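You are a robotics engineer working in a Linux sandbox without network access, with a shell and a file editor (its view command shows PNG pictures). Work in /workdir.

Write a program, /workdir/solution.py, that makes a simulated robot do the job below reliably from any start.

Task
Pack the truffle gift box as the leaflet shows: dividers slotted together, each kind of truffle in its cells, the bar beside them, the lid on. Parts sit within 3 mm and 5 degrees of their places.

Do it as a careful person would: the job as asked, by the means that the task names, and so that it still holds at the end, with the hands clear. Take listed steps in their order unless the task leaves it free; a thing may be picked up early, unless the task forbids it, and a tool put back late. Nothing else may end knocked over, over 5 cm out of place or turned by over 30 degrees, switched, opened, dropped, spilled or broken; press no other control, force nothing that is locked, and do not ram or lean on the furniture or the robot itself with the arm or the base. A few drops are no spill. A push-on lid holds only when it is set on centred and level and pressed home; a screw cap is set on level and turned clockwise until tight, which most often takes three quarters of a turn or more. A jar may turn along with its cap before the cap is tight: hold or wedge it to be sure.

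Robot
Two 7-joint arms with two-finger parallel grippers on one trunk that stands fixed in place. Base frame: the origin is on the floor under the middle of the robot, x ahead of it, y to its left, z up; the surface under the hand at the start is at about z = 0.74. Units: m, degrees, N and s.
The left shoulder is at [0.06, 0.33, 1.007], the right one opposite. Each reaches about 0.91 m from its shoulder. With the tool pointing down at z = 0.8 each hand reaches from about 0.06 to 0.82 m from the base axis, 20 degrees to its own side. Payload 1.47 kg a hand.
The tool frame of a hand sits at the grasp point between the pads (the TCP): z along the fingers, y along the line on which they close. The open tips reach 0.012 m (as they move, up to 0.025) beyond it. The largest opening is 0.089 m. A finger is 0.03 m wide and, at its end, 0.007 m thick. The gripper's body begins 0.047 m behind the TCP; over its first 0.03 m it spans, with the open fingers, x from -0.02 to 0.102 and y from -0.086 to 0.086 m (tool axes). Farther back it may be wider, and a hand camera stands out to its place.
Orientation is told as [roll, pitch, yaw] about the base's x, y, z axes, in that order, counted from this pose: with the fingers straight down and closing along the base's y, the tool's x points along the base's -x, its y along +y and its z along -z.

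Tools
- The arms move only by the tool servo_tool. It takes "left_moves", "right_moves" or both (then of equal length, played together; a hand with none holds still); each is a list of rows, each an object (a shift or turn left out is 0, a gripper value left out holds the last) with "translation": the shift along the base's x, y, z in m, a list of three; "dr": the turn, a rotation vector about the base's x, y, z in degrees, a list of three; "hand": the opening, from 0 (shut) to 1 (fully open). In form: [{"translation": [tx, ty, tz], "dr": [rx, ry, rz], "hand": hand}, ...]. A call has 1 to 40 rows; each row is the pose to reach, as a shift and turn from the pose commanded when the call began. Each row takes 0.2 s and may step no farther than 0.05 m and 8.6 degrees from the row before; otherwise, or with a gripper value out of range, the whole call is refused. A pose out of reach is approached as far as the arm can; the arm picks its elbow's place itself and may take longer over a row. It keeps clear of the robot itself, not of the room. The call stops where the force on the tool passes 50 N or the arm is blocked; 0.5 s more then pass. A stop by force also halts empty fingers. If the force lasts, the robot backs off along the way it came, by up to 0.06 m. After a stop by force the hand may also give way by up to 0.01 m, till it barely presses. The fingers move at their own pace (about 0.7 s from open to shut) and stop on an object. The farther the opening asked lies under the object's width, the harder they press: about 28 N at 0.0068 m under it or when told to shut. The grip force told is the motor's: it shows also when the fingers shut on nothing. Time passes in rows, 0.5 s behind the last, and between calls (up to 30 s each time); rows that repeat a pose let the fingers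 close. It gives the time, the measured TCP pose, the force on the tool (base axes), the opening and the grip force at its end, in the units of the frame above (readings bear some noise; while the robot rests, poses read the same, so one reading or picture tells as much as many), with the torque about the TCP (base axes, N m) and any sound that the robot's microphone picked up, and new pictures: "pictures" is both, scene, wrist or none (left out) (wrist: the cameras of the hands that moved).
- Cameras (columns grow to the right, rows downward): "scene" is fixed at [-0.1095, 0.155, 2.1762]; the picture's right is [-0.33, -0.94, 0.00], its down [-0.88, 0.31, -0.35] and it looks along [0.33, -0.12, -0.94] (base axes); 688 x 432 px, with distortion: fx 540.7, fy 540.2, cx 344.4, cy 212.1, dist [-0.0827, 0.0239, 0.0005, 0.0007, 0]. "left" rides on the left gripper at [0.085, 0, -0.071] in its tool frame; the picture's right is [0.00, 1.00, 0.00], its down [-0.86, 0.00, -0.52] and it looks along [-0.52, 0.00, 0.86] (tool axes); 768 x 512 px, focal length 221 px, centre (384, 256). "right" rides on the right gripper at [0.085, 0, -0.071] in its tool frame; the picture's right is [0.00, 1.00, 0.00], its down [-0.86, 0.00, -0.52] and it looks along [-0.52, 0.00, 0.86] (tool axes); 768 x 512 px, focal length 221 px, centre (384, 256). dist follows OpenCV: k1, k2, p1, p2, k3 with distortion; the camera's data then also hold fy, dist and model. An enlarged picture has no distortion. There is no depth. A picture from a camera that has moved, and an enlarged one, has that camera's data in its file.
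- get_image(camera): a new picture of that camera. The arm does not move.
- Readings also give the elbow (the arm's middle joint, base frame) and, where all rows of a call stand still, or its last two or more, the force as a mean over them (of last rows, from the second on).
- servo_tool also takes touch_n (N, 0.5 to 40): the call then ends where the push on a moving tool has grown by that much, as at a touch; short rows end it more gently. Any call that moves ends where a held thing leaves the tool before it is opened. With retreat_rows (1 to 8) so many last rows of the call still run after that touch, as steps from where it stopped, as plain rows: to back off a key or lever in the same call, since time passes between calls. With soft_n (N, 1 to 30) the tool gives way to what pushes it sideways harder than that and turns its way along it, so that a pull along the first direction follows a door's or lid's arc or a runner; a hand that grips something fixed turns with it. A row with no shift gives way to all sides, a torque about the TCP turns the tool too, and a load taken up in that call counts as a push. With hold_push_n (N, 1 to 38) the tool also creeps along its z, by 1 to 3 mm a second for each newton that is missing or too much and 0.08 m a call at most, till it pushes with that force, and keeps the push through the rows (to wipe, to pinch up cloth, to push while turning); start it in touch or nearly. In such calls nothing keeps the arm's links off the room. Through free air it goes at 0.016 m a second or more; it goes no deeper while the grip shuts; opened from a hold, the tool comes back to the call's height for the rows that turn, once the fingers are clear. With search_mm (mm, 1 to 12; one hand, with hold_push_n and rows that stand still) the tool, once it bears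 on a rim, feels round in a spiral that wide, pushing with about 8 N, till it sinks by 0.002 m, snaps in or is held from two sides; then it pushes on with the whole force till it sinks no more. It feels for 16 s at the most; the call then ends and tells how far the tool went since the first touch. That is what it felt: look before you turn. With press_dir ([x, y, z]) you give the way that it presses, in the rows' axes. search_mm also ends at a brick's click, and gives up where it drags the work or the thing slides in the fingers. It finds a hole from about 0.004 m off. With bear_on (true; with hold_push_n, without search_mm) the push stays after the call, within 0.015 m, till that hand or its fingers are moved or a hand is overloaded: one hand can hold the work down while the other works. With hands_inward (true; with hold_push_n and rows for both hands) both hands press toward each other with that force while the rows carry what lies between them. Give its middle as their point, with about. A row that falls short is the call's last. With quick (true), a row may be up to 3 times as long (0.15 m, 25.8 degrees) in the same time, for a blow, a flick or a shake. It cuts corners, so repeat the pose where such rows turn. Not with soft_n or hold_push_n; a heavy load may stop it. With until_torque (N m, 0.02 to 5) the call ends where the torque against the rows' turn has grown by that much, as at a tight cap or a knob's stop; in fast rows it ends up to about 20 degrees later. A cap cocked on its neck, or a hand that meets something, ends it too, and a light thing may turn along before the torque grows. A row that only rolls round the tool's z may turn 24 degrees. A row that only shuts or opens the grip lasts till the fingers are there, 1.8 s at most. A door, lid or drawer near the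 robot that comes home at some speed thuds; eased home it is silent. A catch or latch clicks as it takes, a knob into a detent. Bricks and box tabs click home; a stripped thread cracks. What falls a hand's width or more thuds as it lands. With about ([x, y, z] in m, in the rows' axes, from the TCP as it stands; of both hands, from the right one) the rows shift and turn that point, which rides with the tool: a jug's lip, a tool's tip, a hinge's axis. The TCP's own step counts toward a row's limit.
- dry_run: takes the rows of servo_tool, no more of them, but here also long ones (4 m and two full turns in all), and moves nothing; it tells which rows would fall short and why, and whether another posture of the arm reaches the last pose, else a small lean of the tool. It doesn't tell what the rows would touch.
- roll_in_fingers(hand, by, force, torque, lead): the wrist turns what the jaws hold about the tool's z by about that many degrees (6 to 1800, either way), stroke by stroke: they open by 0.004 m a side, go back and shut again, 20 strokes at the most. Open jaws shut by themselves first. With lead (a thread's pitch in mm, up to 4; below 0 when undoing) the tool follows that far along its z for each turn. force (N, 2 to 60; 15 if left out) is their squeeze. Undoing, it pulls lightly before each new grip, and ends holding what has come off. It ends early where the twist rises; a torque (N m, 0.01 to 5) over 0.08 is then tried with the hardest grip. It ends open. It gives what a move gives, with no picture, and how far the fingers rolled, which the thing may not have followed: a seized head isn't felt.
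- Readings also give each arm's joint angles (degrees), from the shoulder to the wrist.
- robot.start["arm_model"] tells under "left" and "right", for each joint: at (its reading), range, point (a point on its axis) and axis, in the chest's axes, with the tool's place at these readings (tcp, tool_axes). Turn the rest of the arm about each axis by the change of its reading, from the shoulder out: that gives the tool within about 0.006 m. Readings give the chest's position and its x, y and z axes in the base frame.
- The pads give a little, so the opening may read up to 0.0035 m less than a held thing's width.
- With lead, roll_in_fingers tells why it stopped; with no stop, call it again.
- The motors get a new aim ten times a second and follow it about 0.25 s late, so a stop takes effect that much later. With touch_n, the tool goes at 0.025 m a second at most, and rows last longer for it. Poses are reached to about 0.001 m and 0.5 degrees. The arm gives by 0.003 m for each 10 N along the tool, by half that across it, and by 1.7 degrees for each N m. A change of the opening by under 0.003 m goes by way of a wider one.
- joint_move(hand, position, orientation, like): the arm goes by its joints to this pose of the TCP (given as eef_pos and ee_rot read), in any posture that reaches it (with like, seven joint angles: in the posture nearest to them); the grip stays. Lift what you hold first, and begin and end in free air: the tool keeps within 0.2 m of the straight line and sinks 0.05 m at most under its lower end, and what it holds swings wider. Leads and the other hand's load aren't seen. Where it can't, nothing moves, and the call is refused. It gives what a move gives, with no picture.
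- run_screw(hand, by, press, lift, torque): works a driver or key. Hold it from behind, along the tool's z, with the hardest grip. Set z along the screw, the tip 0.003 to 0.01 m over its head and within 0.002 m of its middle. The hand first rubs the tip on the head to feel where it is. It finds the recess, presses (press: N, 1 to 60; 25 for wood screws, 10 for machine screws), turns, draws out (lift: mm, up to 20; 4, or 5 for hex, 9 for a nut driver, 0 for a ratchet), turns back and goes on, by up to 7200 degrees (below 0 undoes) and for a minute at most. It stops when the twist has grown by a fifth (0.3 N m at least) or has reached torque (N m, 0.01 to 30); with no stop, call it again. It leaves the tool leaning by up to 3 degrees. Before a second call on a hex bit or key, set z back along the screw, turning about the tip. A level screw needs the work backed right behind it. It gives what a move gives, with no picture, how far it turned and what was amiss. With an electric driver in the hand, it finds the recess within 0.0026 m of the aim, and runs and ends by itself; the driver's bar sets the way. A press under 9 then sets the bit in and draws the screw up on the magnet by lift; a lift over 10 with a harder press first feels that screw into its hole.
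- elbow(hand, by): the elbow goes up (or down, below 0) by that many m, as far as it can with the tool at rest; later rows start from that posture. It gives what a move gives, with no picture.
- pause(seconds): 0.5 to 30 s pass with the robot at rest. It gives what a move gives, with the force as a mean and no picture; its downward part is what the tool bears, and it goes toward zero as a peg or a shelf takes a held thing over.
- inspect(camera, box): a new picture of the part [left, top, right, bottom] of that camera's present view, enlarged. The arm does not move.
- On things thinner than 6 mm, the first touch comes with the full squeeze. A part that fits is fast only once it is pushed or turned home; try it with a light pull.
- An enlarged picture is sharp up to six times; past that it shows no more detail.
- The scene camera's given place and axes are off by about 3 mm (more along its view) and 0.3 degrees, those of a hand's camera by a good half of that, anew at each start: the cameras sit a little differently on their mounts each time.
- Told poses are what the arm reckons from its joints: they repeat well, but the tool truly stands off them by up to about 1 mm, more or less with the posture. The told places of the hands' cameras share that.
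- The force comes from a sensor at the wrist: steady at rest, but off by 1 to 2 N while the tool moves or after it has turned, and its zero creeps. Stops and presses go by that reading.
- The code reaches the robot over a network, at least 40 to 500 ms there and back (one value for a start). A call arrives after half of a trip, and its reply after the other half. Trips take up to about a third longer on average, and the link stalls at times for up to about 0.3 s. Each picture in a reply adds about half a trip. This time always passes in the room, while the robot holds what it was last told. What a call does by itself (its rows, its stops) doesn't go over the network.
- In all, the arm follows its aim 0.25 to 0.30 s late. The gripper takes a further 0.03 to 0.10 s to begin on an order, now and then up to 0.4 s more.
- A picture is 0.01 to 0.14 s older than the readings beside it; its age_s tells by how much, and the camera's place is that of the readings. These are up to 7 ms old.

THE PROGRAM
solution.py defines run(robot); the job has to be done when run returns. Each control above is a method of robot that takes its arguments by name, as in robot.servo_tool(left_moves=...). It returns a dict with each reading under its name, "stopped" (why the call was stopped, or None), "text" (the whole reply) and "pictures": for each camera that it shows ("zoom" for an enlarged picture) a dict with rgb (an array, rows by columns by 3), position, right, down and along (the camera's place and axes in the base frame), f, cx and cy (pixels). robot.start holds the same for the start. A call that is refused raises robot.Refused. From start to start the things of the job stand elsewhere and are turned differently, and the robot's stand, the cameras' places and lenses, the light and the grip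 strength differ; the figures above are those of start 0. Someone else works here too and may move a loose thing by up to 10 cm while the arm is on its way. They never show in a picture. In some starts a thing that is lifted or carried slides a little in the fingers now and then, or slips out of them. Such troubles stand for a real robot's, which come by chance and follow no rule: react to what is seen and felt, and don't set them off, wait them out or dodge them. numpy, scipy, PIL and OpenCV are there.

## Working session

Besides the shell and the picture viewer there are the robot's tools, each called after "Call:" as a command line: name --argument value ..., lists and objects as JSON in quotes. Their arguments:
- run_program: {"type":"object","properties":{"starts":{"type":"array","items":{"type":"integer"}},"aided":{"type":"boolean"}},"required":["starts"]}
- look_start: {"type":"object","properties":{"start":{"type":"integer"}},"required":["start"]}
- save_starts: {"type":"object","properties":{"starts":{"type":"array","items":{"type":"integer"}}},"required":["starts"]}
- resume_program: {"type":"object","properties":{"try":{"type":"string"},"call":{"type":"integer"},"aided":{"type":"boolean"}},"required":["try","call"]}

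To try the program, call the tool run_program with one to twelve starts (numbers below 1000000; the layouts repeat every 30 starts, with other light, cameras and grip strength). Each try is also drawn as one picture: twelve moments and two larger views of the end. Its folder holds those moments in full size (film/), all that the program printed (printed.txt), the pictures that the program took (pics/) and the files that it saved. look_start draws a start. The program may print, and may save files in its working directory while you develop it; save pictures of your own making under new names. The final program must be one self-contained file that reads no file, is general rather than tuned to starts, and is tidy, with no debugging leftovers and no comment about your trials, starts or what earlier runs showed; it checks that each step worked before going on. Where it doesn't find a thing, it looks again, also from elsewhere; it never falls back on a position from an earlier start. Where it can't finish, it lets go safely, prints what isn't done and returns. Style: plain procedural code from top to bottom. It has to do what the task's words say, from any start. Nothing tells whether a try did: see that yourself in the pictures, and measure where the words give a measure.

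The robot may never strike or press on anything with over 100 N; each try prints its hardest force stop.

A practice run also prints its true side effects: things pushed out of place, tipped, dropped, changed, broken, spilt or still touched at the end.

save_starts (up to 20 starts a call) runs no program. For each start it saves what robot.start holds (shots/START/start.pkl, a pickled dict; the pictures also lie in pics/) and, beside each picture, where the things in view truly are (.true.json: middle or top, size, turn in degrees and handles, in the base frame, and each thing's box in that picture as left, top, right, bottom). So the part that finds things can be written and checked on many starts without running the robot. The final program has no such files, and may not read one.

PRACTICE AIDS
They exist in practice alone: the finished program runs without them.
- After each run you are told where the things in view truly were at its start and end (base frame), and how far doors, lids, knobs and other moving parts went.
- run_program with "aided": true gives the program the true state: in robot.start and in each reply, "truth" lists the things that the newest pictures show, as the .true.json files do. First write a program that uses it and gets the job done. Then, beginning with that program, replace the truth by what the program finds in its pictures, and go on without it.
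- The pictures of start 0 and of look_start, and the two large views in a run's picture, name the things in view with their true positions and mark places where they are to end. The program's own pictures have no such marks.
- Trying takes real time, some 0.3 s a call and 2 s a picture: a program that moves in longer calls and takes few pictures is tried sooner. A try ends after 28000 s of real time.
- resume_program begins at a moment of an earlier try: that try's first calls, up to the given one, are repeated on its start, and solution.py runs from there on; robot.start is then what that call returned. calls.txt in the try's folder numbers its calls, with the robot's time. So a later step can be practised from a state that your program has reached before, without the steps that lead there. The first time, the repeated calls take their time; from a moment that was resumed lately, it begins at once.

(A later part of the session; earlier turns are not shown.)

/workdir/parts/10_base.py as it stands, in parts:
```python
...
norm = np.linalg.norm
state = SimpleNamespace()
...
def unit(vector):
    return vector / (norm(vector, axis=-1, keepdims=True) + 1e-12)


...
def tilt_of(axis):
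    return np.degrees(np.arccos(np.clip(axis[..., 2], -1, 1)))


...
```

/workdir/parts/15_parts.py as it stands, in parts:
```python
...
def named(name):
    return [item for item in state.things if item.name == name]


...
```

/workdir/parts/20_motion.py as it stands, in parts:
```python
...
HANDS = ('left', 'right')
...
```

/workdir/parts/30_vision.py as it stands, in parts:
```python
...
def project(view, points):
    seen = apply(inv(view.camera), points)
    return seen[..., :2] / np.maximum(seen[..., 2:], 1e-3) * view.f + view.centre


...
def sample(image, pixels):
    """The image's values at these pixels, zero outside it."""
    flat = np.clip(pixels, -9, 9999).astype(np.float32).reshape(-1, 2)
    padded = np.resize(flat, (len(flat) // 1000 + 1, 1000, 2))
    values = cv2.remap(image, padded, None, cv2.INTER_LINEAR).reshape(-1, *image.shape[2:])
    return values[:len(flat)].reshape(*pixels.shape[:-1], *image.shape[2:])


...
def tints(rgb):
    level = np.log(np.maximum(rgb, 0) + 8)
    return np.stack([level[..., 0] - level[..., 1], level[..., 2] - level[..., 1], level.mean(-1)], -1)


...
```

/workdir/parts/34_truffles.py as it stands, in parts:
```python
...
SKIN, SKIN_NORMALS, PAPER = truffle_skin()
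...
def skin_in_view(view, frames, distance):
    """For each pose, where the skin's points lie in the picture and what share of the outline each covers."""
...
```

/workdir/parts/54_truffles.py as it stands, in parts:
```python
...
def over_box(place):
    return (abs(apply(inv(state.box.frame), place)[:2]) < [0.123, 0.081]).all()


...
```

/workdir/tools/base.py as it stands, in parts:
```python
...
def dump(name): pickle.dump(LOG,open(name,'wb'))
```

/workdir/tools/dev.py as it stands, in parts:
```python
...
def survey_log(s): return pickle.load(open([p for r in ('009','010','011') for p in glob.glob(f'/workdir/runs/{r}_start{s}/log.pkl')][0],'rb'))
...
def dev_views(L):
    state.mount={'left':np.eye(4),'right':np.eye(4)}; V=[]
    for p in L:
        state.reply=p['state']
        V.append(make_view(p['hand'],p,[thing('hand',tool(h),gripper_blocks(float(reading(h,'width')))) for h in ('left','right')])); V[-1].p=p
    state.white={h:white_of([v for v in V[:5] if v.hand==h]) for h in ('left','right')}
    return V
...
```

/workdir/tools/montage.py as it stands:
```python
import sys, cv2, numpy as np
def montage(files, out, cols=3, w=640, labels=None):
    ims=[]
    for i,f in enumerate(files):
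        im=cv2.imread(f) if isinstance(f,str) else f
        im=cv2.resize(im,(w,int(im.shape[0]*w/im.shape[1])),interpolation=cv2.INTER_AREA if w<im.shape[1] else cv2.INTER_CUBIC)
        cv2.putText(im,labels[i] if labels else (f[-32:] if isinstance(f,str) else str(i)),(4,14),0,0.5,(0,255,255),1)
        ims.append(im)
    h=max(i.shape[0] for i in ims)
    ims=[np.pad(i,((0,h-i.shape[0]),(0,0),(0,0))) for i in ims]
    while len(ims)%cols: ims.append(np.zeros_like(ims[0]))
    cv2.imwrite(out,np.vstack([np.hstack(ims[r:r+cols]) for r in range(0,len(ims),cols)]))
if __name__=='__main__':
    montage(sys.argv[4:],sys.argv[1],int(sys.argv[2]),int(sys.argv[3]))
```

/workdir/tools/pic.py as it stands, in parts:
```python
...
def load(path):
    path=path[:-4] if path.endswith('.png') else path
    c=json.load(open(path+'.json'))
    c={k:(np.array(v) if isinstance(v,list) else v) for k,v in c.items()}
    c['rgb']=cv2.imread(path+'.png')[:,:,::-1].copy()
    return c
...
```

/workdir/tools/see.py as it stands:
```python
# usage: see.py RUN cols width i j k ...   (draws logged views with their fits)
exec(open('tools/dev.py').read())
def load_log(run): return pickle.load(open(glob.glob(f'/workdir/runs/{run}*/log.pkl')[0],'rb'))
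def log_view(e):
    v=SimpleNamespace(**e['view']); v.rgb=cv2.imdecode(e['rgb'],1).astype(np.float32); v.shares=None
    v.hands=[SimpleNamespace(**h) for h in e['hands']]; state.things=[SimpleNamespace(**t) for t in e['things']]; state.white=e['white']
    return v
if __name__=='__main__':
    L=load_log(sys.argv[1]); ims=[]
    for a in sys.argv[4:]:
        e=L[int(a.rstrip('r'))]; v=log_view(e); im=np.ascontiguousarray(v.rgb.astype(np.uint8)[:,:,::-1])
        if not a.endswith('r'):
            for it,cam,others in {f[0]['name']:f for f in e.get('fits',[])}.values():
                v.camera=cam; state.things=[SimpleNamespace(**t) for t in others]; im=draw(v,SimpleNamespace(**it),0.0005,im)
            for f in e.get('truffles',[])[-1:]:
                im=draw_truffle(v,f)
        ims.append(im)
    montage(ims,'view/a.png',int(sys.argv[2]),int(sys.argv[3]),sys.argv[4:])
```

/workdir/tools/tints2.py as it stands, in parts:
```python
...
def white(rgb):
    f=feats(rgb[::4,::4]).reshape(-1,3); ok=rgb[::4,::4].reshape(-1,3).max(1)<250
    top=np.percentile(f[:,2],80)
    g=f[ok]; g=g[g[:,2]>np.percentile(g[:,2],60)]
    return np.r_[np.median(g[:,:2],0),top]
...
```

Call:
run_program --starts '[4,5,7,11,22]' --aided true

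```text
start 4: the program ran to its end; ended at 818 s after 488 calls; force stops 0; side effects: none; picture: runs/022_start4/film.png
truly, at the start (base frame, m): gift box middle [0.431, 0.003, 0.753], turned -86.0 degrees; short card divider middle [0.544, 0.358, 0.755], turned -81.0 degrees; short card divider middle [0.577, 0.363, 0.755], turned -81.0 degrees; short card divider middle [0.61, 0.368, 0.755], turned -81.0 degrees; short card divider middle [0.642, 0.373, 0.755], turned -81.0 degrees; long card divider middle [0.675, 0.377, 0.755], turned -81.0 degrees; long card divider middle [0.708, 0.382, 0.755], turned -81.0 degrees; cocoa truffle middle [0.336, -0.194, 0.762], turned -125.0 degrees; cocoa truffle middle [0.434, -0.168, 0.762], turned 90.0 degrees; cocoa truffle middle [0.484, -0.183, 0.762], turned -92.0 degrees; coconut truffle middle [0.282, -0.278, 0.756], turned 129.0 degrees; coconut truffle middle [0.418, -0.245, 0.762], turned -92.0 degrees; coconut truffle middle [0.48, -0.235, 0.762], turned 36.0 degrees; pistachio truffle middle [0.295, -0.341, 0.756], turned -80.0 degrees; pistachio truffle middle [0.416, -0.309, 0.762], turned -92.0 degrees; pistachio truffle middle [0.484, -0.351, 0.762], turned -136.0 degrees
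truly, at the end (base frame, m): gift box middle [0.431, 0.001, 0.753], turned -86.0 degrees; short card divider middle [0.427, 0.068, 0.755], turned -176.0 degrees; short card divider middle [0.43, 0.019, 0.755], turned -176.0 degrees; short card divider middle [0.434, -0.03, 0.755], turned -176.0 degrees; short card divider middle [0.438, -0.079, 0.755], turned -176.0 degrees; long card divider middle [0.455, 0.015, 0.755], turned -86.0 degrees; long card divider middle [0.406, 0.012, 0.755], turned -86.0 degrees; cocoa truffle middle [0.383, -0.009, 0.761], turned -109.0 degrees; cocoa truffle middle [0.473, 0.095, 0.761], turned 110.0 degrees; cocoa truffle middle [0.428, 0.043, 0.761], turned -73.0 degrees; coconut truffle middle [0.282, -0.278, 0.756], turned 129.0 degrees; coconut truffle middle [0.478, 0.045, 0.761], turned -39.0 degrees; coconut truffle middle [0.48, -0.235, 0.762], turned 36.0 degrees; pistachio truffle middle [0.295, -0.341, 0.756], turned -80.0 degrees; pistachio truffle middle [0.416, -0.309, 0.762], turned -92.0 degrees; pistachio truffle middle [0.484, -0.351, 0.762], turned -136.0 degrees
Stopped: no coconut truffle can be picked up. Not done: the truffles, the bar, the lid

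start 5: the program ran to its end; ended at 1505 s after 902 calls; force stops 0; side effects: none; picture: runs/022_start5/film.png
truly, at the start (base frame, m): gift box middle [0.391, 0.03, 0.753], turned 77.0 degrees; short card divider middle [0.522, 0.312, 0.755], turned -77.0 degrees; short card divider middle [0.554, 0.319, 0.755], turned -77.0 degrees; short card divider middle [0.587, 0.327, 0.755], turned -77.0 degrees; short card divider middle [0.619, 0.334, 0.755], turned -77.0 degrees; long card divider middle [0.651, 0.34, 0.755], turned -77.0 degrees; long card divider middle [0.683, 0.348, 0.755], turned -77.0 degrees; cocoa truffle middle [0.321, -0.155, 0.756], turned 6.0 degrees; cocoa truffle middle [0.398, -0.207, 0.762], turned -87.0 degrees; cocoa truffle middle [0.462, -0.204, 0.762], turned -87.0 degrees; coconut truffle middle [0.284, -0.229, 0.756], turned 106.0 degrees; coconut truffle middle [0.402, -0.271, 0.762], turned -87.0 degrees; coconut truffle middle [0.496, -0.274, 0.762], turned 53.0 degrees; pistachio truffle middle [0.342, -0.339, 0.762], turned -87.0 degrees; pistachio truffle middle [0.442, -0.33, 0.762], turned -18.0 degrees; pistachio truffle middle [0.575, -0.237, 0.756], turned 19.0 degrees
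truly, at the end (base frame, m): gift box middle [0.393, 0.019, 0.753], turned 77.0 degrees; short card divider middle [0.379, -0.046, 0.755], turned 167.0 degrees; short card divider middle [0.39, 0.002, 0.755], turned 167.0 degrees; short card divider middle [0.401, 0.05, 0.755], turned 167.0 degrees; short card divider middle [0.411, 0.097, 0.755], turned 167.0 degrees; long card divider middle [0.367, 0.012, 0.755], turned 77.0 degrees; long card divider middle [0.415, 0.002, 0.755], turned 77.0 degrees; cocoa truffle middle [0.442, 0.014, 0.761], turned -18.0 degrees; cocoa truffle middle [0.326, -0.06, 0.761], turned -88.0 degrees; cocoa truffle middle [0.383, -0.024, 0.761], turned -87.0 degrees; coconut truffle middle [0.395, 0.024, 0.761], turned 122.0 degrees; coconut truffle middle [0.336, -0.012, 0.761], turned -87.0 degrees; coconut truffle middle [0.453, 0.062, 0.761], turned 55.0 degrees; pistachio truffle middle [0.405, 0.072, 0.761], turned 2.0 degrees; pistachio truffle middle [0.347, 0.036, 0.761], turned 71.0 degrees; pistachio truffle middle [0.421, -0.081, 0.761], turned 20.0 degrees
268 > stand_up right truffle
604 > find_fallen right bar j [67, 27, -12, 106, 8, 48, 63]
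628 > find_fallen right bar j [37, 34, 20, 94, -15, 58, 76]
675 > find_fallen right bar j [15, 35, 43, 103, -29, 50, 83]
727 > find_fallen right bar j [14, 34, 43, 104, -29, 49, 82]
779 > find_fallen right bar j [15, 35, 43, 103, -30, 52, 83]
815 > find_fallen right bar j [19, 39, 42, 95, -32, 62, 84]
The box is packed and closed.

start 7: the program ran to its end; ended at 1388 s after 876 calls; force stops 0; side effects: none; picture: runs/022_start7/film.png
truly, at the start (base frame, m): gift box middle [0.525, 0.092, 0.753], turned -95.0 degrees; short card divider middle [0.68, 0.399, 0.755], turned -94.0 degrees; short card divider middle [0.713, 0.397, 0.755], turned -94.0 degrees; short card divider middle [0.746, 0.395, 0.755], turned -94.0 degrees; short card divider middle [0.779, 0.393, 0.755], turned -94.0 degrees; long card divider middle [0.812, 0.39, 0.755], turned -94.0 degrees; long card divider middle [0.845, 0.388, 0.755], turned -94.0 degrees; cocoa truffle middle [0.424, -0.165, 0.756], turned -83.0 degrees; cocoa truffle middle [0.538, -0.125, 0.762], turned 89.0 degrees; cocoa truffle middle [0.619, -0.139, 0.762], turned -90.0 degrees; coconut truffle middle [0.506, -0.19, 0.762], turned 103.0 degrees; coconut truffle middle [0.555, -0.203, 0.762], turned -90.0 degrees; coconut truffle middle [0.653, -0.2, 0.762], turned 139.0 degrees; pistachio truffle middle [0.464, -0.275, 0.762], turned -130.0 degrees; pistachio truffle middle [0.551, -0.276, 0.762], turned -160.0 degrees; pistachio truffle middle [0.711, -0.301, 0.756], turned 97.0 degrees
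truly, at the end (base frame, m): gift box middle [0.531, 0.094, 0.753], turned -94.0 degrees; short card divider middle [0.536, 0.16, 0.755], turned 176.0 degrees; short card divider middle [0.533, 0.111, 0.755], turned 176.0 degrees; short card divider middle [0.529, 0.062, 0.755], turned 176.0 degrees; short card divider middle [0.525, 0.013, 0.755], turned 176.0 degrees; long card divider middle [0.556, 0.104, 0.755], turned -94.0 degrees; long card divider middle [0.507, 0.108, 0.755], turned -95.0 degrees; cocoa truffle middle [0.482, 0.088, 0.761], turned -50.0 degrees; cocoa truffle middle [0.534, 0.136, 0.761], turned 121.0 degrees; cocoa truffle middle [0.587, 0.181, 0.761], turned -59.0 degrees; coconut truffle middle [0.532, 0.087, 0.761], turned 131.0 degrees; coconut truffle middle [0.583, 0.133, 0.761], turned -58.0 degrees; coconut truffle middle [0.478, 0.04, 0.761], turned 126.0 degrees; pistachio truffle middle [0.527, 0.037, 0.761], turned -102.0 degrees; pistachio truffle middle [0.58, 0.083, 0.761], turned -140.0 degrees; pistachio truffle middle [0.489, 0.188, 0.761], turned -78.0 degrees
149   STOP stopped in row 11 (left hand): the held thing left the tool;
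149 DROPPED divider (750.9 334.6 836.9 | 4.7 -5.2 -92.5)
The divider slipped out of the fingers.
149 > find_fallen left divider j [-2, 25, 5, 86, -2, 63, 91]
513 > stand_up right truffle
525 > seek_missing truffle
562 > stand_up right truffle
581 > stand_up right truffle
600 > stand_up right truffle
684 DROPPED truffle (765.3 -358.3 768.7 | -0.0 0.0 0.0)
684 > seek_missing truffle
686   STOP stopped in row 1 (right hand): the held thing left the tool;
The box is packed and closed.

start 11: the program ran to its end; ended at 821 s after 580 calls; force stops 0; side effects: none; picture: runs/022_start11/film.png
truly, at the start (base frame, m): gift box middle [0.433, 0.165, 0.753], turned -90.0 degrees; short card divider middle [0.549, 0.503, 0.755], turned -91.0 degrees; short card divider middle [0.582, 0.502, 0.755], turned -91.0 degrees; short card divider middle [0.615, 0.502, 0.755], turned -91.0 degrees; short card divider middle [0.648, 0.502, 0.755], turned -91.0 degrees; long card divider middle [0.681, 0.501, 0.755], turned -91.0 degrees; long card divider middle [0.714, 0.501, 0.755], turned -91.0 degrees; cocoa truffle middle [0.275, -0.034, 0.756], turned -177.0 degrees; cocoa truffle middle [0.409, 0.021, 0.756], turned -16.0 degrees; cocoa truffle middle [0.469, -0.039, 0.762], turned -90.0 degrees; coconut truffle middle [0.333, -0.086, 0.762], turned 30.0 degrees; coconut truffle middle [0.395, -0.109, 0.762], turned -40.0 degrees; coconut truffle middle [0.469, -0.103, 0.762], turned -90.0 degrees; pistachio truffle middle [0.28, -0.189, 0.756], turned -142.0 degrees; pistachio truffle middle [0.411, -0.183, 0.762], turned 48.0 degrees; pistachio truffle middle [0.469, -0.167, 0.762], turned -90.0 degrees
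truly, at the end (base frame, m): gift box middle [0.465, 0.166, 0.753], turned -90.0 degrees; short card divider middle [0.466, 0.232, 0.755], turned 0.0 degrees; short card divider middle [0.465, 0.183, 0.755], turned 180.0 degrees; short card divider middle [0.465, 0.134, 0.755], turned 180.0 degrees; short card divider middle [0.465, 0.085, 0.755], turned 180.0 degrees; long card divider middle [0.49, 0.177, 0.755], turned -90.0 degrees; long card divider middle [0.441, 0.178, 0.755], turned -90.0 degrees; cocoa truffle middle [0.461, 0.208, 0.761], turned -145.0 degrees; cocoa truffle middle [0.415, 0.159, 0.761], turned -8.0 degrees; cocoa truffle middle [0.516, 0.256, 0.761], turned -45.0 degrees; coconut truffle middle [0.47, -0.059, 0.762], turned -25.0 degrees; coconut truffle middle [0.395, -0.109, 0.762], turned -40.0 degrees; coconut truffle middle [0.515, 0.207, 0.761], turned -46.0 degrees; pistachio truffle middle [0.28, -0.189, 0.756], turned -142.0 degrees; pistachio truffle middle [0.411, -0.183, 0.762], turned 48.0 degrees; pistachio truffle middle [0.469, -0.167, 0.762], turned -90.0 degrees
311 > stand_up right truffle
349 > seek_missing truffle
369   STOP stopped in row 5 (right hand): the held thing left the tool;
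369 DROPPED truffle (469.1 -103.3 774.5 | 0.1 -0.1 -0.0)
369 > seek_missing truffle
394   STOP stopped in row 14 (right hand): the held thing left the tool
394 DROPPED truffle (410.3 58.6 800.4 | 0.7 -0.3 14.8)
394 > seek_missing truffle
527 > stand_up left truffle
544 > seek_missing truffle
Stopped: there is no way to a cell. Not done: the truffles, the bar, the lid

start 22: the program ran to its end; ended at 434 s after 342 calls; force stops 0; side effects: none; picture: runs/022_start22/film.png
truly, at the start (base frame, m): gift box middle [0.553, 0.037, 0.753], turned -99.0 degrees; short card divider middle [0.683, 0.37, 0.755], turned -88.0 degrees; short card divider middle [0.716, 0.371, 0.755], turned -88.0 degrees; short card divider middle [0.749, 0.372, 0.755], turned -88.0 degrees; short card divider middle [0.782, 0.374, 0.755], turned -88.0 degrees; long card divider middle [0.815, 0.374, 0.755], turned -88.0 degrees; long card divider middle [0.848, 0.376, 0.755], turned -88.0 degrees; cocoa truffle middle [0.474, -0.14, 0.759], turned 151.0 degrees; cocoa truffle middle [0.555, -0.189, 0.762], turned -90.0 degrees; cocoa truffle middle [0.686, -0.195, 0.756], turned -93.0 degrees; coconut truffle middle [0.491, -0.253, 0.762], turned -90.0 degrees; coconut truffle middle [0.555, -0.253, 0.762], turned -90.0 degrees; coconut truffle middle [0.619, -0.253, 0.762], turned -90.0 degrees; pistachio truffle middle [0.443, -0.309, 0.759], turned 45.0 degrees; pistachio truffle middle [0.555, -0.317, 0.762], turned -90.0 degrees; pistachio truffle middle [0.678, -0.338, 0.756], turned -76.0 degrees
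truly, at the end (base frame, m): gift box middle [0.554, 0.038, 0.753], turned -100.0 degrees; short card divider middle [0.566, 0.104, 0.755], turned 170.0 degrees; short card divider middle [0.558, 0.056, 0.755], turned 170.0 degrees; short card divider middle [0.55, 0.007, 0.755], turned 170.0 degrees; short card divider middle [0.542, -0.041, 0.755], turned 171.0 degrees; long card divider middle [0.581, 0.046, 0.755], turned -99.0 degrees; long card divider middle [0.533, 0.054, 0.755], turned -99.0 degrees; cocoa truffle middle [0.561, 0.079, 0.761], turned 163.0 degrees; cocoa truffle middle [0.619, 0.12, 0.761], turned -76.0 degrees; cocoa truffle middle [0.562, -0.188, 0.762], turned -91.0 degrees; coconut truffle middle [0.491, -0.253, 0.762], turned -90.0 degrees; coconut truffle middle [0.555, -0.253, 0.762], turned -90.0 degrees; coconut truffle middle [0.619, -0.253, 0.762], turned -90.0 degrees; pistachio truffle middle [0.443, -0.309, 0.759], turned 45.0 degrees; pistachio truffle middle [0.555, -0.317, 0.762], turned -90.0 degrees; pistachio truffle middle [0.678, -0.338, 0.756], turned -76.0 degrees
289 > stand_up right truffle
Stopped: a cocoa truffle cannot be got at. Not done: the truffles, the bar, the lid
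```

```bash
cd /workdir && grep -n "look_into\|centre_in\|fill_cell" runs/022_start4/notes.txt | cut -c1-140 | head -40; tail -42 runs/022_start4/notes.txt | cut -c1-170 | head -30
```

```text
128: 176  340.3 > fill_cell (0,0)
131: 181  353.0     look_into right (0, 0) None
148: 211  412.8     look_into right (0, 0) cocoa [ 0.1 -0.5 -0.1] tilt 0
149: 211  412.8 > fill_cell (1,1)
152: 214  416.6     look_into right (1, 1) None
167: 238  456.7     look_into right (1, 1) cocoa [-0.1 -0.6  0. ] tilt 0
168: 238  456.7 > fill_cell (2,2)
171: 241  460.5     look_into right (2, 2) None
186: 265  499.6     look_into right (2, 2) cocoa [-0.1 -0.1 -0.1] tilt 0
187: 265  499.6 > fill_cell (0,1)
190: 268  503.5     look_into right (0, 1) None
203: 291  544.3     look_into right (0, 1) coconut [ 6.7  3.7 -0.1] tilt 73
206: 297  552.9 > centre_in_cell right truffle (0,1)
 367  653.3   truffle [94] coconut 0.66 [481.   43.  762.3] [ 3.6 -2.7 -0.1] tilt 65
 373  661.0   truffle [95, 96] coconut 0.80 [477.4  45.8 762.3] [0.1 0.1 0. ] tilt 73
 375  665.2     approach -> (-4.8 27.5 6.8 | 18.5 92.8 -82.4)
 376  665.2   truffle [97] coconut 0.65 [480.9  42.7 762.3] [ 3.5 -3.2 -0. ] tilt 65
 382  673.0   truffle [98, 99] coconut 0.79 [477.4  46.  762.4] [-0.1  0.1  0. ] tilt 73
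 384  677.2     approach -> (-4.8 27.5 7.0 | 18.7 93.0 -82.1)
 385  677.2   truffle [100] coconut 0.64 [481.7  42.3 762.3] [ 4.3 -3.6 -0. ] tilt 65
 391  685.1   truffle [101, 102] coconut 0.80 [477.4  45.9 762.2] [ 0.  -0.1 -0.2] tilt 73
 393  689.4     approach -> (-4.6 27.6 6.8 | 18.5 93.1 -82.8)
 394  689.4   truffle [103] coconut 0.65 [481.3  42.5 762.2] [ 3.9 -3.4 -0. ] tilt 65
 400  697.2   truffle [104, 105] coconut 0.80 [477.4  45.7 762.3] [ 0.1 -0.2  0.1] tilt 73
 402  701.5     approach -> (-4.7 27.5 6.9 | 18.5 93.1 -82.6)
 403  701.5   truffle [106] coconut 0.61 [481.6  42.5 762.2] [ 4.1 -3.2 -0. ] tilt 65
 409  709.2   truffle [107, 108] coconut 0.80 [477.4  45.8 762.4] [-0.   0.1  0.1] tilt 73
 411  713.4     approach -> (-4.7 27.5 6.9 | 18.5 93.2 -82.6)
 412  713.4   truffle [109] coconut 0.63 [481.2  42.8 762.4] [ 3.9 -3.  -0. ] tilt 65
 418  721.1   truffle [110, 111] coconut 0.79 [477.4  45.8 762.4] [ 0. -0. -0.] tilt 73
 420  725.4     approach -> (-4.5 27.6 7.0 | 18.6 93.6 -83.0)
 421  725.4   truffle [112] coconut 0.63 [481.6  42.4 762.4] [ 4.2 -3.4 -0. ] tilt 65
 427  733.1   truffle [113, 114] coconut 0.80 [477.4  45.9 762.4] [ 0.   0.1 -0. ] tilt 73
 429  737.2     approach -> (-4.7 27.5 6.9 | 18.6 93.1 -82.5)
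 430  737.2   truffle [115] coconut 0.64 [481.2  42.8 762.3] [ 3.8 -3.1 -0. ] tilt 64
 436  745.3   truffle [116, 117] coconut 0.80 [477.6  45.8 762.5] [ 0.2 -0.1  0.1] tilt 73
 438  749.4     approach -> (-4.8 27.5 7.0 | 18.6 93.1 -82.2)
 439  749.4   truffle [118] coconut 0.63 [481.4  42.6 762.4] [ 3.7 -3.2 -0. ] tilt 65
 445  757.1   truffle [119, 120] coconut 0.80 [477.3  45.9 762.4] [-0.3  0.1 -0.1] tilt 73
 447  761.3     approach -> (-4.7 27.5 6.9 | 18.6 93.2 -82.6)
 448  761.3   truffle [121] coconut 0.64 [481.2  42.5 762.3] [ 3.9 -3.4 -0. ] tilt 65
 454  769.0   truffle [122, 123] coconut 0.80 [477.5  45.8 762.4] [ 0.1 -0.2  0. ] tilt 73
 456  773.5     approach -> (-4.7 27.5 6.9 | 18.5 93.2 -82.6)
```

```bash
cd /workdir && tail -62 runs/022_start22/notes.txt | cut -c1-170
```

```text
 273  390.5   fit box [69] 0.89 (-0.1 0.5 -0.4 | -0.1 -0.2 0.2)
 273  390.5   truffle [69] cocoa 0.73 [561.5  79.9 761.9] [-0.4 -1.  -0. ] tilt 11
 273  390.5   truffle [69] cocoa 0.72 [561.5  80.2 761.8] [ 0.   0.3 -0. ] tilt 0
 273  390.5     look_into right (1, 1) cocoa [ 0.7 -0.3 -0. ] tilt 0
 273  390.5 > fill_cell (2,2)
 276  393.2   fit box [70] 0.86 (0.3 -0.5 0.7 | 0.2 -0.1 -0.2)
 276  393.2   truffle [70] cocoa -0.64 [512.   53.2 762.5] [ 6.9 12.9 -0.2] tilt 3
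 276  393.2     look_into right (2, 2) None
 282  399.1   truffle [71, 72] cocoa 0.61 [ 687.7 -195.   756.3] [ 3.7  2.  -3.7] tilt 87
 284  405.3     approach -> (-21.8 0.1 -6.6 | 90.4 9.2 147.1)
 285  405.3   truffle [73] cocoa 0.73 [ 688.  -195.2  756.2] [ 0.2 -0.2 -0. ] tilt 89
 285  405.3   truffle [73, 71, 72] cocoa 0.67 [ 688.  -195.1  755.7] [ 0.3 -0.1 -0.6] tilt 88
 287  409.5     lower -> 0.0000 F [-0.2  0.1  0.1] w 0.0395 0.1
 288  410.7     set_fingers -> 0.0320 F [-0.1  0.3  0. ] w 0.032 13.5
 289  412.3 !! > stand_up right truffle
 291  414.7     approach -> (542.1 -184.7 781.8 | 156.0 -0.0 71.6)
 293  416.5   STOP stopped in row 5 (right hand): the force on the tool changed
 293  418.1     lower -> -0.0007 F [-0.1 -0.2  0.3] w 0.032 14.1
 294  419.3     set_fingers -> 0.0400 F [ 0.  -0.2  0. ] w 0.04 0.1
 301  428.4   truffle [74, 75] cocoa 0.81 [ 563.4 -188.2  761.7] [ 7.3 -0.7 -1.5] tilt 97
 302  428.4   dry: right hand would fall short: row 4, 5, 6, 7, 8 (row 4: joint 6 at its end (1 is at the shoulder); short by 0.007 m and 2.0 degrees; another posture of 
 303  428.4   dry: right hand would fall short: row 4, 5, 6, 7, 8, 9 (row 4: joint 6 at its end (1 is at the shoulder); short by 0.012 m and 3.0 degrees; another posture 
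 304  428.4   dry: right hand would fall short: row 5, 6, 7, 8, 9, 10, 11 (row 5: joint 6 at its end (1 is at the shoulder); short by 0.018 m and 4.0 degrees; another pos
 305  428.4   dry: right hand would fall short: row 5, 6, 7, 8, 9 (row 5: joint 6 at its end (1 is at the shoulder); short by 0.007 m and 2.0 degrees; another posture of 
 306  428.4   dry: right hand would fall short: row 5, 6, 7, 8, 9, 10 (row 5: joint 6 at its end (1 is at the shoulder); short by 0.01 m and 3.0 degrees; another posture 
 307  428.4   dry: right hand would fall short: row 6, 7, 8, 9, 10, 11, 12 (row 6: joint 6 at its end (1 is at the shoulder); short by 0.021 m and 6.0 degrees; another po
 308  428.4   dry: right hand would fall short: row 4, 5, 6, 7, 8 (row 4: joint 6 at its end (1 is at the shoulder); short by 0.012 m and 3.0 degrees; another posture of 
 309  428.4   dry: right hand would fall short: row 4, 5, 6, 7, 8, 9 (row 4: joint 6 at its end (1 is at the shoulder); short by 0.017 m and 4.0 degrees; another posture 
 310  428.4   dry: right hand would fall short: row 5, 6, 7, 8, 9, 10, 11 (row 5: joint 6 at its end (1 is at the shoulder); short by 0.025 m and 6.0 degrees; another pos
 311  428.4   dry: right hand would fall short: row 6, 7, 8, 9, 10, 11 (row 6: joint 6 at its end (1 is at the shoulder); short by 0.009 m and 3.0 degrees; another postur
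 312  428.4   dry: right hand would fall short: row 6, 7, 8, 9, 10, 11, 12 (row 6: joint 5, 6 at its end (1 is at the shoulder); short by 0.011 m and 4.0 degrees; another
 313  428.4   dry: right hand would fall short: row 7, 8, 9, 10, 11, 12, 13, 14 (row 7: joint 6 at its end (1 is at the shoulder); short by 0.019 m and 8.0 degrees; anoth
 314  428.4   dry: right hand would fall short: row 4, 5 (row 4: joint 6 at its end (1 is at the shoulder); short by 0.017 m and 3.0 degrees; another posture of the arm r
 315  428.4   dry: right hand would fall short: row 5, 6, 7 (row 5: joint 6 at its end (1 is at the shoulder); short by 0.019 m and 3.0 degrees; another posture of the ar
 316  428.4   dry: right hand would fall short: row 5, 6, 7, 8 (row 5: joint 6 at its end (1 is at the shoulder); short by 0.023 m and 3.0 degrees; another posture of the
 317  428.4   dry: right hand would fall short: row 4, 5, 6, 7, 8 (row 4: joint 6 at its end (1 is at the shoulder); short by 0.008 m and 2.0 degrees; another posture of 
 318  428.4   dry: right hand would fall short: row 4, 5, 6, 7, 8, 9 (row 4: joint 6 at its end (1 is at the shoulder); short by 0.012 m and 3.0 degrees; another posture 
 319  428.4   dry: right hand would fall short: row 5, 6, 7, 8, 9, 10, 11 (row 5: joint 5, 6 at its end (1 is at the shoulder); short by 0.019 m and 4.0 degrees; another 
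 320  428.4   dry: right hand would fall short: row 4 (row 4: joint 6 at its end (1 is at the shoulder); short by 0.009 m and 2.0 degrees; another posture of the arm reac
 321  428.4   dry: right hand would fall short: row 5, 6 (row 5: joint 6 at its end (1 is at the shoulder); short by 0.01 m and 2.0 degrees; another posture of the arm re
 322  428.4   dry: right hand would fall short: row 5, 6, 7 (row 5: joint 6 at its end (1 is at the shoulder); short by 0.015 m and 3.0 degrees; another posture of the ar
 323  428.4   dry: right hand would fall short: row 5, 6, 7, 8, 9 (row 5: joint 6 at its end (1 is at the shoulder); short by 0.008 m and 2.0 degrees; another posture of 
 324  428.4   dry: right hand would fall short: row 5, 6, 7, 8, 9, 10 (row 5: joint 6 at its end (1 is at the shoulder); short by 0.012 m and 3.0 degrees; another posture
 325  428.4   dry: right hand would fall short: row 6, 7, 8, 9, 10, 11, 12 (row 6: joint 6 at its end (1 is at the shoulder); short by 0.021 m and 6.0 degrees; another po
 326  428.4   dry: right hand would fall short: row 4, 5 (row 4: joint 6 at its end (1 is at the shoulder); short by 0.022 m and 3.0 degrees; another posture of the arm r
 327  428.4   dry: right hand would fall short: row 5, 6, 7 (row 5: joint 6 at its end (1 is at the shoulder); short by 0.024 m and 3.0 degrees; another posture of the ar
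 328  428.4   dry: right hand would fall short: row 5, 6, 7, 8 (row 5: joint 6 at its end (1 is at the shoulder); short by 0.03 m and 4.0 degrees; another posture of the 
 329  428.4   dry: right hand would fall short: row 7, 8, 9, 10 (row 7: joint 6 at its end (1 is at the shoulder); short by 0.018 m and 6.0 degrees; another posture of th
 330  428.4   dry: right hand would fall short: row 7, 8, 9, 10, 11 (row 7: joint 5, 6 at its end (1 is at the shoulder); short by 0.021 m and 7.0 degrees; another postur
 331  428.4   dry: right hand would fall short: row 7, 8, 9, 10, 11, 12, 13 (row 7: joint 6 at its end (1 is at the shoulder); short by 0.01 m and 4.0 degrees; another po
 332  428.4   dry: right hand would fall short: row 3, 4, 5, 6 (row 3: joint 6 at its end (1 is at the shoulder); short by 0.012 m and 3.0 degrees; another posture of the
 333  428.4   dry: right hand would fall short: row 4, 5, 6, 7, 8 (row 4: joint 6 at its end (1 is at the shoulder); short by 0.013 m and 3.0 degrees; another posture of 
 334  428.4   dry: right hand would fall short: row 4, 5, 6, 7, 8, 9 (row 4: joint 6 at its end (1 is at the shoulder); short by 0.017 m and 4.0 degrees; another posture 
 335  428.4   dry: right hand would fall short: row 6, 7, 8, 9, 10, 11 (row 6: joint 6 at its end (1 is at the shoulder); short by 0.01 m and 4.0 degrees; another posture
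 336  428.4   dry: right hand would fall short: row 6, 7, 8, 9, 10, 11, 12 (row 6: joint 6 at its end (1 is at the shoulder); short by 0.012 m and 5.0 degrees; another po
 337  428.4   dry: right hand would fall short: row 7, 8, 9, 10, 11, 12, 13, 14 (row 7: joint 6 at its end (1 is at the shoulder); short by 0.02 m and 8.0 degrees; anothe
 337  428.4     approach -> None
 337  428.4 > withdraw left j [29, -33, -36, 114, -19, 93, 87]
 339  433.6 > withdraw right j [-1, 46, 49, 88, 143, -63, -124]
 340  433.6   dry: right hand would fall short: row 9, 10, 11, 12, 13 (row 9: joint 6, 7 at its end (1 is at the shoulder); short by 0.034 m and 7.0 degrees; another post
 341  433.6   dry: right hand would fall short: row 7, 8, 9, 10, 11, 12, 13, 14, 15, 16, 17, 18, 19, 20, 21, 22 (row 7: joint 6 at its end (1 is at the shoulder); short b
 342  433.6   dry: right hand would fall short: row 7, 8, 9, 10, 11, 12, 13, 14, 15, 16, 17, 18, 19, 20, 21, 22, 23 (row 7: joint 5, 6 at its end (1 is at the shoulder); 
```

```bash
cd /workdir && sed -n 187,222p runs/022_start4/notes.txt | cut -c1-170; python3 tools/see.py 022_start4 3 480 71r 72r 73r 75 76 77
```

```text
 265  499.6 > fill_cell (0,1)
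 268  503.5   fit box [67] 0.95 (0.1 0.3 -0.3 | -0.2 -0.0 0.0)
 268  503.5   truffle [67] cocoa 0.07 [428.6  42.9 763.1] [-48.6  -4.3   0.7] tilt 55
 268  503.5     look_into right (0, 1) None
 274  513.4   truffle [68, 69] coconut 0.36 [ 419.2 -243.2  761.7] [2.2 4.8 1.7] tilt 48
 276  520.8     approach -> (-3.8 -5.8 22.1 | -93.0 149.7 -0.3)
 277  520.8   truffle [70] coconut 0.35 [ 418.1 -244.2  761.7] [-1.1 -1.  -0. ] tilt 1
 277  520.8   truffle [70, 68, 69] coconut 0.32 [ 419.2 -243.6  763.1] [ 0.  -0.4  1.4] tilt 26
 279  526.2     lower -> -0.0005 F [0.1 0.4 0. ] w 0.04 0.0
 280  527.8     set_fingers -> 0.0315 F [-0.1  0.3 -0.1] w 0.0315 9.2
 281  529.7 > set_in_cell right (0,1)
 284  533.7   fit box [71] 0.80 (0.4 -0.1 -0.2 | 0.1 -0.0 -0.0)
 286  538.9     lower -> 0.0003 F [-0.1 -0.3 -0.3] w 0.0315 9.5
 287  540.2     set_fingers -> 0.0361 F [ 0.1 -0.3  0.1] w 0.0361 0.0
 291  544.3   fit box [72] 0.81 (0.0 -0.0 0.1 | -0.1 0.1 0.0)
 291  544.3   truffle [72] coconut 0.79 [481.4  40.3 762.4] [ 4.2 -6.4 -0.1] tilt 73
 291  544.3     look_into right (0, 1) coconut [ 6.7  3.7 -0.1] tilt 73
 297  552.9   truffle [73, 74] coconut 0.79 [481.6  40.4 762.4] [ 0.2  0.1 -0. ] tilt 73
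 297  552.9     approach -> None
 297  552.9 > centre_in_cell right truffle (0,1)
 300  557.2   fit box [75] 0.84 (-0.1 0.2 0.2 | 0.1 -0.1 -0.1)
 302  562.3     lower -> 0.0002 F [ 0.3  0.2 -0.1] w 0.0449 0.1
 303  564.4     set_fingers -> 0.0340 F [ 0.1 -0.2  2.4] w 0.034 23.3
 304  566.0     set_fingers -> 0.0449 F [ 0.1  0.3 -0.2] w 0.0449 0.0
 308  572.0   fit box [76] 0.88 (-1.3 -0.0 0.3 | -0.1 -0.0 0.0)
 310  577.0     lower -> 0.0002 F [ 0.   0.  -0.1] w 0.0449 0.0
 311  578.5     set_fingers -> 0.0260 F [ 0.8 -0.1  1.8] w 0.026 0.5
 312  580.1     set_fingers -> 0.0439 F [-0.2 -0.2 -0.2] w 0.0439 0.0
 319  588.2   truffle [77, 78] coconut 0.79 [477.7  45.8 762.1] [ 0.5 -0.9 -0.4] tilt 73
 321  592.6     approach -> (-4.7 27.5 6.9 | 18.6 93.1 -82.5)
 322  592.6   truffle [79] coconut 0.65 [481.6  42.4 762. ] [ 3.9 -3.4 -0. ] tilt 65
 328  600.4   truffle [80, 81] coconut 0.80 [477.5  45.9 762.2] [-0.2  0.1  0.2] tilt 73
 330  604.6     approach -> (-4.7 27.5 7.0 | 18.7 93.3 -82.3)
 331  604.6   truffle [82] coconut 0.64 [481.5  42.3 762.2] [ 4.  -3.5 -0. ] tilt 65
 337  612.2   truffle [83, 84] coconut 0.80 [477.5  45.8 762.3] [-0.1 -0.   0.1] tilt 73
 339  616.5     approach -> (-4.9 27.5 7.0 | 18.7 93.1 -82.0)
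```

View /workdir/view/a.png

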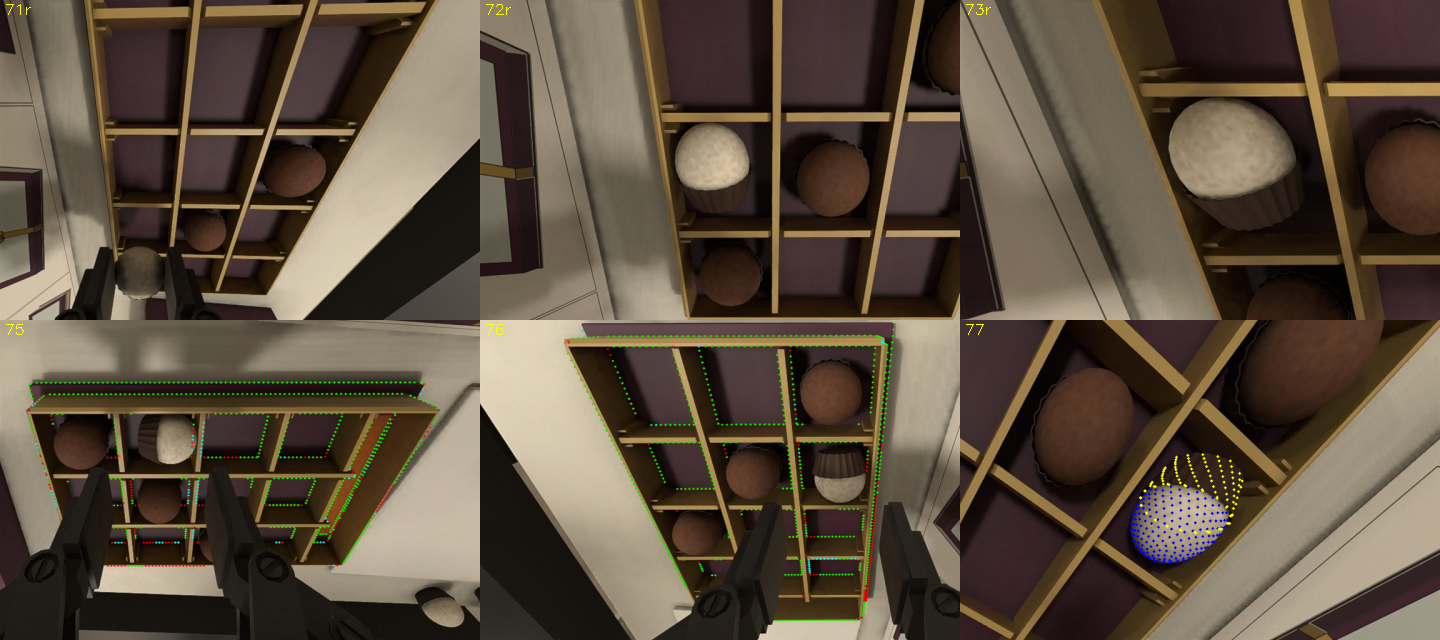

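```bash
cd /workdir && python3 tools/see.py 022_start4 3 480 68r 69r 70r 68 69 70
```

```text
(no output)
```

View /workdir/view/a.png

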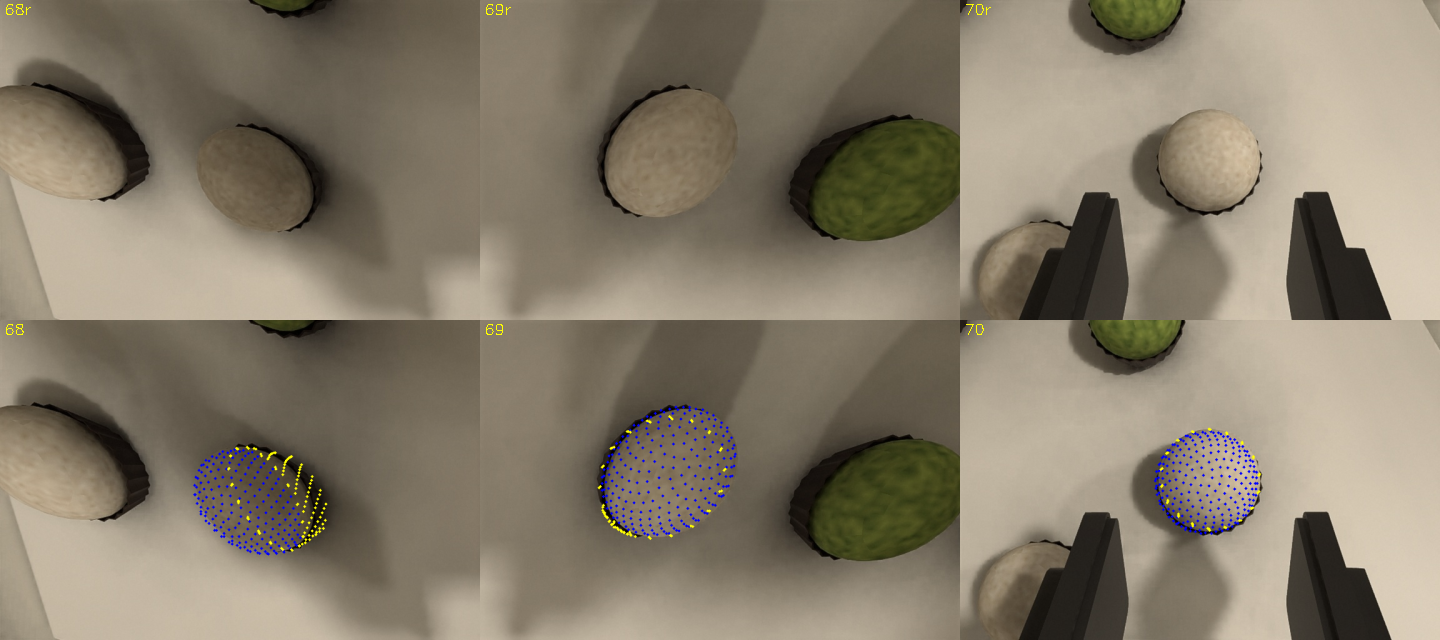

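```bash
cd /workdir && cat > tools/t_shade.py <<'EOF'
exec(open('tools/see.py').read().split("if __name__")[0])
# collects cases: two side views of a truffle outside the box, with the truth
cases=[]; stats={'coconut':[], 'table':[], 'paper':[], 'cocoa':[]}
for d in sorted(glob.glob('runs/019_*')+glob.glob('runs/02[1-9]_*')):
    try: L=pickle.load(open(d+'/log.pkl','rb'))
    except Exception: continue
    for e in L:
        if e.get('truffles') and e['truth'] and not e.get('fits'):
            f=e['truffles'][-1]
            tt=[t for t in e['truth'] if 'truffle' in t['name'] and norm(np.array(t['centre'][:2])-f[:2,3])<0.012]
            v=log_view(e); box=named('box')[0]; state.box=box
            if not tt or over_box(f[:3,3]): continue
            kind=tt[0]['name'].split()[0]
            T=tints(cv2.GaussianBlur(v.rgb,(0,0),0.8))-state.white[v.hand]
            px,area=skin_in_view(v,f[None],1); px,area=px[0],area[0]/norm(SKIN_NORMALS,axis=1); area/=area.max()
            good=abs(tilt_of(f[:3,2])-tt[0]['tilt'])<15
            if not good: print(d,e['view']['index'],kind,'tilt',round(tilt_of(f[:3,2])),tt[0]['tilt']); continue
            if kind in stats: stats[kind].append(sample(T,px[~PAPER&(area>0.6)&(SKIN[:,2]>0.002)]))
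            stats['paper'].append(sample(T,px[PAPER&(area>0.5)&(SKIN[:,2]<-0.006)]))
            if kind=='coconut':
                a=np.arange(60)*np.pi/30; ring=f[:3,3]+unit(np.cross(unit(v.camera[:3,3]-f[:3,3]),np.c_[np.cos(a),np.sin(a),0*a]))*0.023
                stats['table'].append(sample(T,project(v,ring)))
pickle.dump(stats,open('view/shade.pkl','wb'))
for k,s in stats.items():
    s=np.vstack(s); print(k,len(s))
    for lo in np.arange(-2.2,0.4,0.2):
        m=(s[:,2]>=lo)&(s[:,2]<lo+0.2)
        if m.sum()>30: print('  %5.1f %5.1f%%'%(lo,100*m.mean()),np.percentile(s[m,0],[10,50,90]).round(3),np.percentile(s[m,1],[10,50,90]).round(3))
EOF
python3 tools/t_shade.py 2>&1 | cut -c1-120
```

```text
runs/021_start3 102 coconut tilt 58 97
runs/021_start3 105 coconut tilt 58 97
runs/021_start3 108 coconut tilt 59 97
runs/021_start5 90 coconut tilt 19 120
runs/021_start5 93 coconut tilt 21 120
runs/021_start5 96 coconut tilt 41 120
runs/022_start11 63 cocoa tilt 42 74
runs/022_start4 68 coconut tilt 26 0
runs/022_start4 69 coconut tilt 26 0
runs/022_start4 70 coconut tilt 26 0
coconut 9171
   -1.0   0.7% [0.032 0.051 0.068] [-0.106 -0.087 -0.066]
   -0.8   7.5% [0.043 0.058 0.068] [-0.107 -0.09  -0.073]
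   -0.6  19.8% [0.04  0.053 0.064] [-0.099 -0.08  -0.063]
   -0.4  26.0% [0.03  0.042 0.055] [-0.082 -0.063 -0.045]
   -0.2  32.0% [0.024 0.033 0.043] [-0.058 -0.043 -0.032]
    0.0  13.9% [0.02  0.028 0.035] [-0.044 -0.035 -0.026]
table 7140
   -1.2   1.8% [0.017 0.026 0.046] [-0.073 -0.047 -0.019]
   -1.0   4.9% [0.013 0.027 0.045] [-0.071 -0.045 -0.012]
   -0.8  13.3% [0.005 0.02  0.033] [-0.063 -0.036 -0.009]
   -0.6  14.2% [0.001 0.015 0.026] [-0.045 -0.021 -0.001]
   -0.4  14.8% [-0.007  0.004  0.015] [-0.024 -0.006  0.021]
   -0.2  34.6% [-0.009 -0.002  0.007] [-0.007  0.014  0.025]
    0.0  16.0% [-0.044 -0.004  0.004] [0.01  0.018 0.053]
paper 2694
   -2.2   1.5% [0.217 0.247 0.275] [-0.156 -0.099 -0.073]
   -2.0  10.4% [0.187 0.237 0.262] [-0.154 -0.093 -0.066]
   -1.8  37.2% [0.196 0.227 0.257] [-0.134 -0.097 -0.058]
   -1.6  17.3% [0.197 0.249 0.279] [-0.128 -0.095 -0.068]
   -1.4  21.9% [0.168 0.231 0.262] [-0.103 -0.076 -0.041]
   -1.2   8.6% [0.129 0.177 0.222] [-0.07  -0.038  0.001]
   -1.0   2.2% [0.102 0.134 0.146] [-0.037 -0.025 -0.008]
cocoa 9940
   -2.0   0.8% [0.343 0.384 0.415] [-0.275 -0.242 -0.191]
   -1.8   9.0% [0.329 0.364 0.39 ] [-0.253 -0.201 -0.162]
   -1.6  37.1% [0.326 0.35  0.374] [-0.239 -0.194 -0.154]
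   -1.4  27.5% [0.315 0.337 0.359] [-0.217 -0.183 -0.148]
   -1.2  18.3% [0.3   0.325 0.346] [-0.187 -0.16  -0.131]
   -1.0   7.3% [0.3   0.322 0.341] [-0.186 -0.154 -0.131]
```

```bash
cd /workdir && cat tools/t_truf.py tools/t_truf2.py; cat > /tmp/sl.py <<'EOF'
exec(open('tools/dev.py').read())
for s in range(30):
    V=dev_views(survey_log(s)); out=[]
    for h in HANDS:
        T=np.vstack([(tints(cv2.GaussianBlur(v.rgb,(0,0),1.5))-state.white[h])[::3,::3].reshape(-1,3) for v in V if v.hand==h])
        m=(abs(T[:,0])<0.08)&(abs(T[:,1])<0.12)&(T[:,2]>-0.8)&(T[:,2]<-0.45)
        out.append(np.median(T[m],0))
    print(s,np.round(out[0],3),np.round(out[1],3))
EOF
python3 /tmp/sl.py
```

```text
exec(open('tools/dev.py').read())
for s in (map(int,sys.argv[1:]) if sys.argv[1:] else range(30)):
    t0=time.time(); L,V=scene(s); T=truth_of(s); txt='%2d'%s
    T=[t for t in T if 'truffle' in t['name']]; tr=np.array([t['centre'] for t in T])
    for i,(q,p) in enumerate(truffle_spots(V[:5],state.things)):
        e=norm(tr[:,:2]-p[:2],axis=1)*1000; t=T[e.argmin()]; e=e.min()
        W=[v for v in V[:5] if sample(open_pixels(v,state.things),project(v,p[None]))[0]>0.5]
        if i>9 and W:
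            w,f,k=fit_truffle(W,p,0.005,state.things)
            txt+=' %.2f/%.2f'%(q,w)+('(%s %.0f/%.0f)'%('' if KINDS[k] in t['name'] else 'WRONG',tilt_of(f[:3,2]),t['tilt']) if e<25 else '(%s %.2f %.2f)'%(KINDS[k][:5],*p[:2]))+(' |' if i==11 else '')
    print(txt,'t%.1f'%(time.time()-t0),flush=True)
exec(open('tools/dev.py').read())
ims=[];lab=[]
for s in (map(int,sys.argv[1:]) if sys.argv[1:] else range(10,30)):
    L,V=scene(s)
    for i in range(5,len(V),3):
        t0=time.time(); t=V[i].p['thing']
        q,f,k=fit_truffle(V[i:i+3],np.array(t['centre'])+[0.003,-0.003,0],[0.005,0.005,0.004],state.things[:1])
        print(s,t['name'][:5],KINDS[k][:5],'%.2f'%q,np.round((f[:3,3]-t['centre'])*1000,1),'tilt %.0f/%.0f'%(tilt_of(f[:3,2]),t['tilt']),'t%.1f'%(time.time()-t0),flush=True)
        if abs(tilt_of(f[:3,2])-t['tilt'])>6 or t['tilt']>30:
            for v in V[i:i+3]: ims.append(draw_truffle(v,f)); lab.append(str(s))
if ims: montage(ims[:36],'view/a.png',6,300,lab)
0 [ 0.008 -0.027 -0.612] [ 0.052 -0.068 -0.601]
1 [ 0.    -0.017 -0.602] [ 0.05  -0.074 -0.613]
2 [ 0.014 -0.022 -0.61 ] [ 0.051 -0.073 -0.628]
3 [ 0.006 -0.019 -0.595] [ 0.055 -0.078 -0.598]
4 [ 0.006 -0.018 -0.62 ] [ 0.057 -0.084 -0.606]
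5 [ 0.007 -0.02  -0.609] [ 0.058 -0.079 -0.597]
6 [ 0.014 -0.023 -0.619] [ 0.056 -0.079 -0.596]
7 [ 0.022 -0.031 -0.593] [ 0.05  -0.068 -0.621]
8 [ 0.018 -0.032 -0.588] [ 0.058 -0.084 -0.696]
9 [ 0.008 -0.026 -0.601] [ 0.048 -0.073 -0.673]
10 [ 0.009 -0.027 -0.636] [ 0.02  -0.047 -0.578]
11 [ 0.015 -0.028 -0.573] [ 0.041 -0.062 -0.611]
12 [ 0.015 -0.021 -0.62 ] [ 0.031 -0.049 -0.63 ]
13 [ 0.012 -0.018 -0.594] [ 0.034 -0.054 -0.597]
14 [ 0.006 -0.022 -0.598] [ 0.019 -0.035 -0.583]
15 [ 0.008 -0.024 -0.596] [ 0.022 -0.042 -0.609]
16 [ 0.008 -0.019 -0.602] [ 0.026 -0.043 -0.6  ]
17 [ 0.007 -0.021 -0.627] [ 0.029 -0.047 -0.595]
18 [ 0.011 -0.018 -0.602] [ 0.039 -0.065 -0.67 ]
19 [ 0.037 -0.038 -0.589] [ 0.052 -0.074 -0.588]
20 [ 0.004 -0.016 -0.586] [ 0.047 -0.065 -0.592]
21 [ 0.02  -0.029 -0.585] [ 0.036 -0.053 -0.586]
22 [ 0.034 -0.035 -0.595] [ 0.03  -0.053 -0.58 ]
23 [ 0.012 -0.025 -0.572] [ 0.026 -0.043 -0.623]
24 [ 0.007 -0.019 -0.571] [ 0.027 -0.043 -0.597]
25 [ 0.006 -0.017 -0.621] [ 0.024 -0.053 -0.559]
26 [ 0.009 -0.027 -0.58 ] [ 0.036 -0.067 -0.589]
27 [ 0.019 -0.027 -0.604] [ 0.023 -0.034 -0.657]
28 [ 0.006 -0.02  -0.579] [ 0.039 -0.064 -0.625]
29 [ 0.01  -0.017 -0.577] [ 0.038 -0.057 -0.614]
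```

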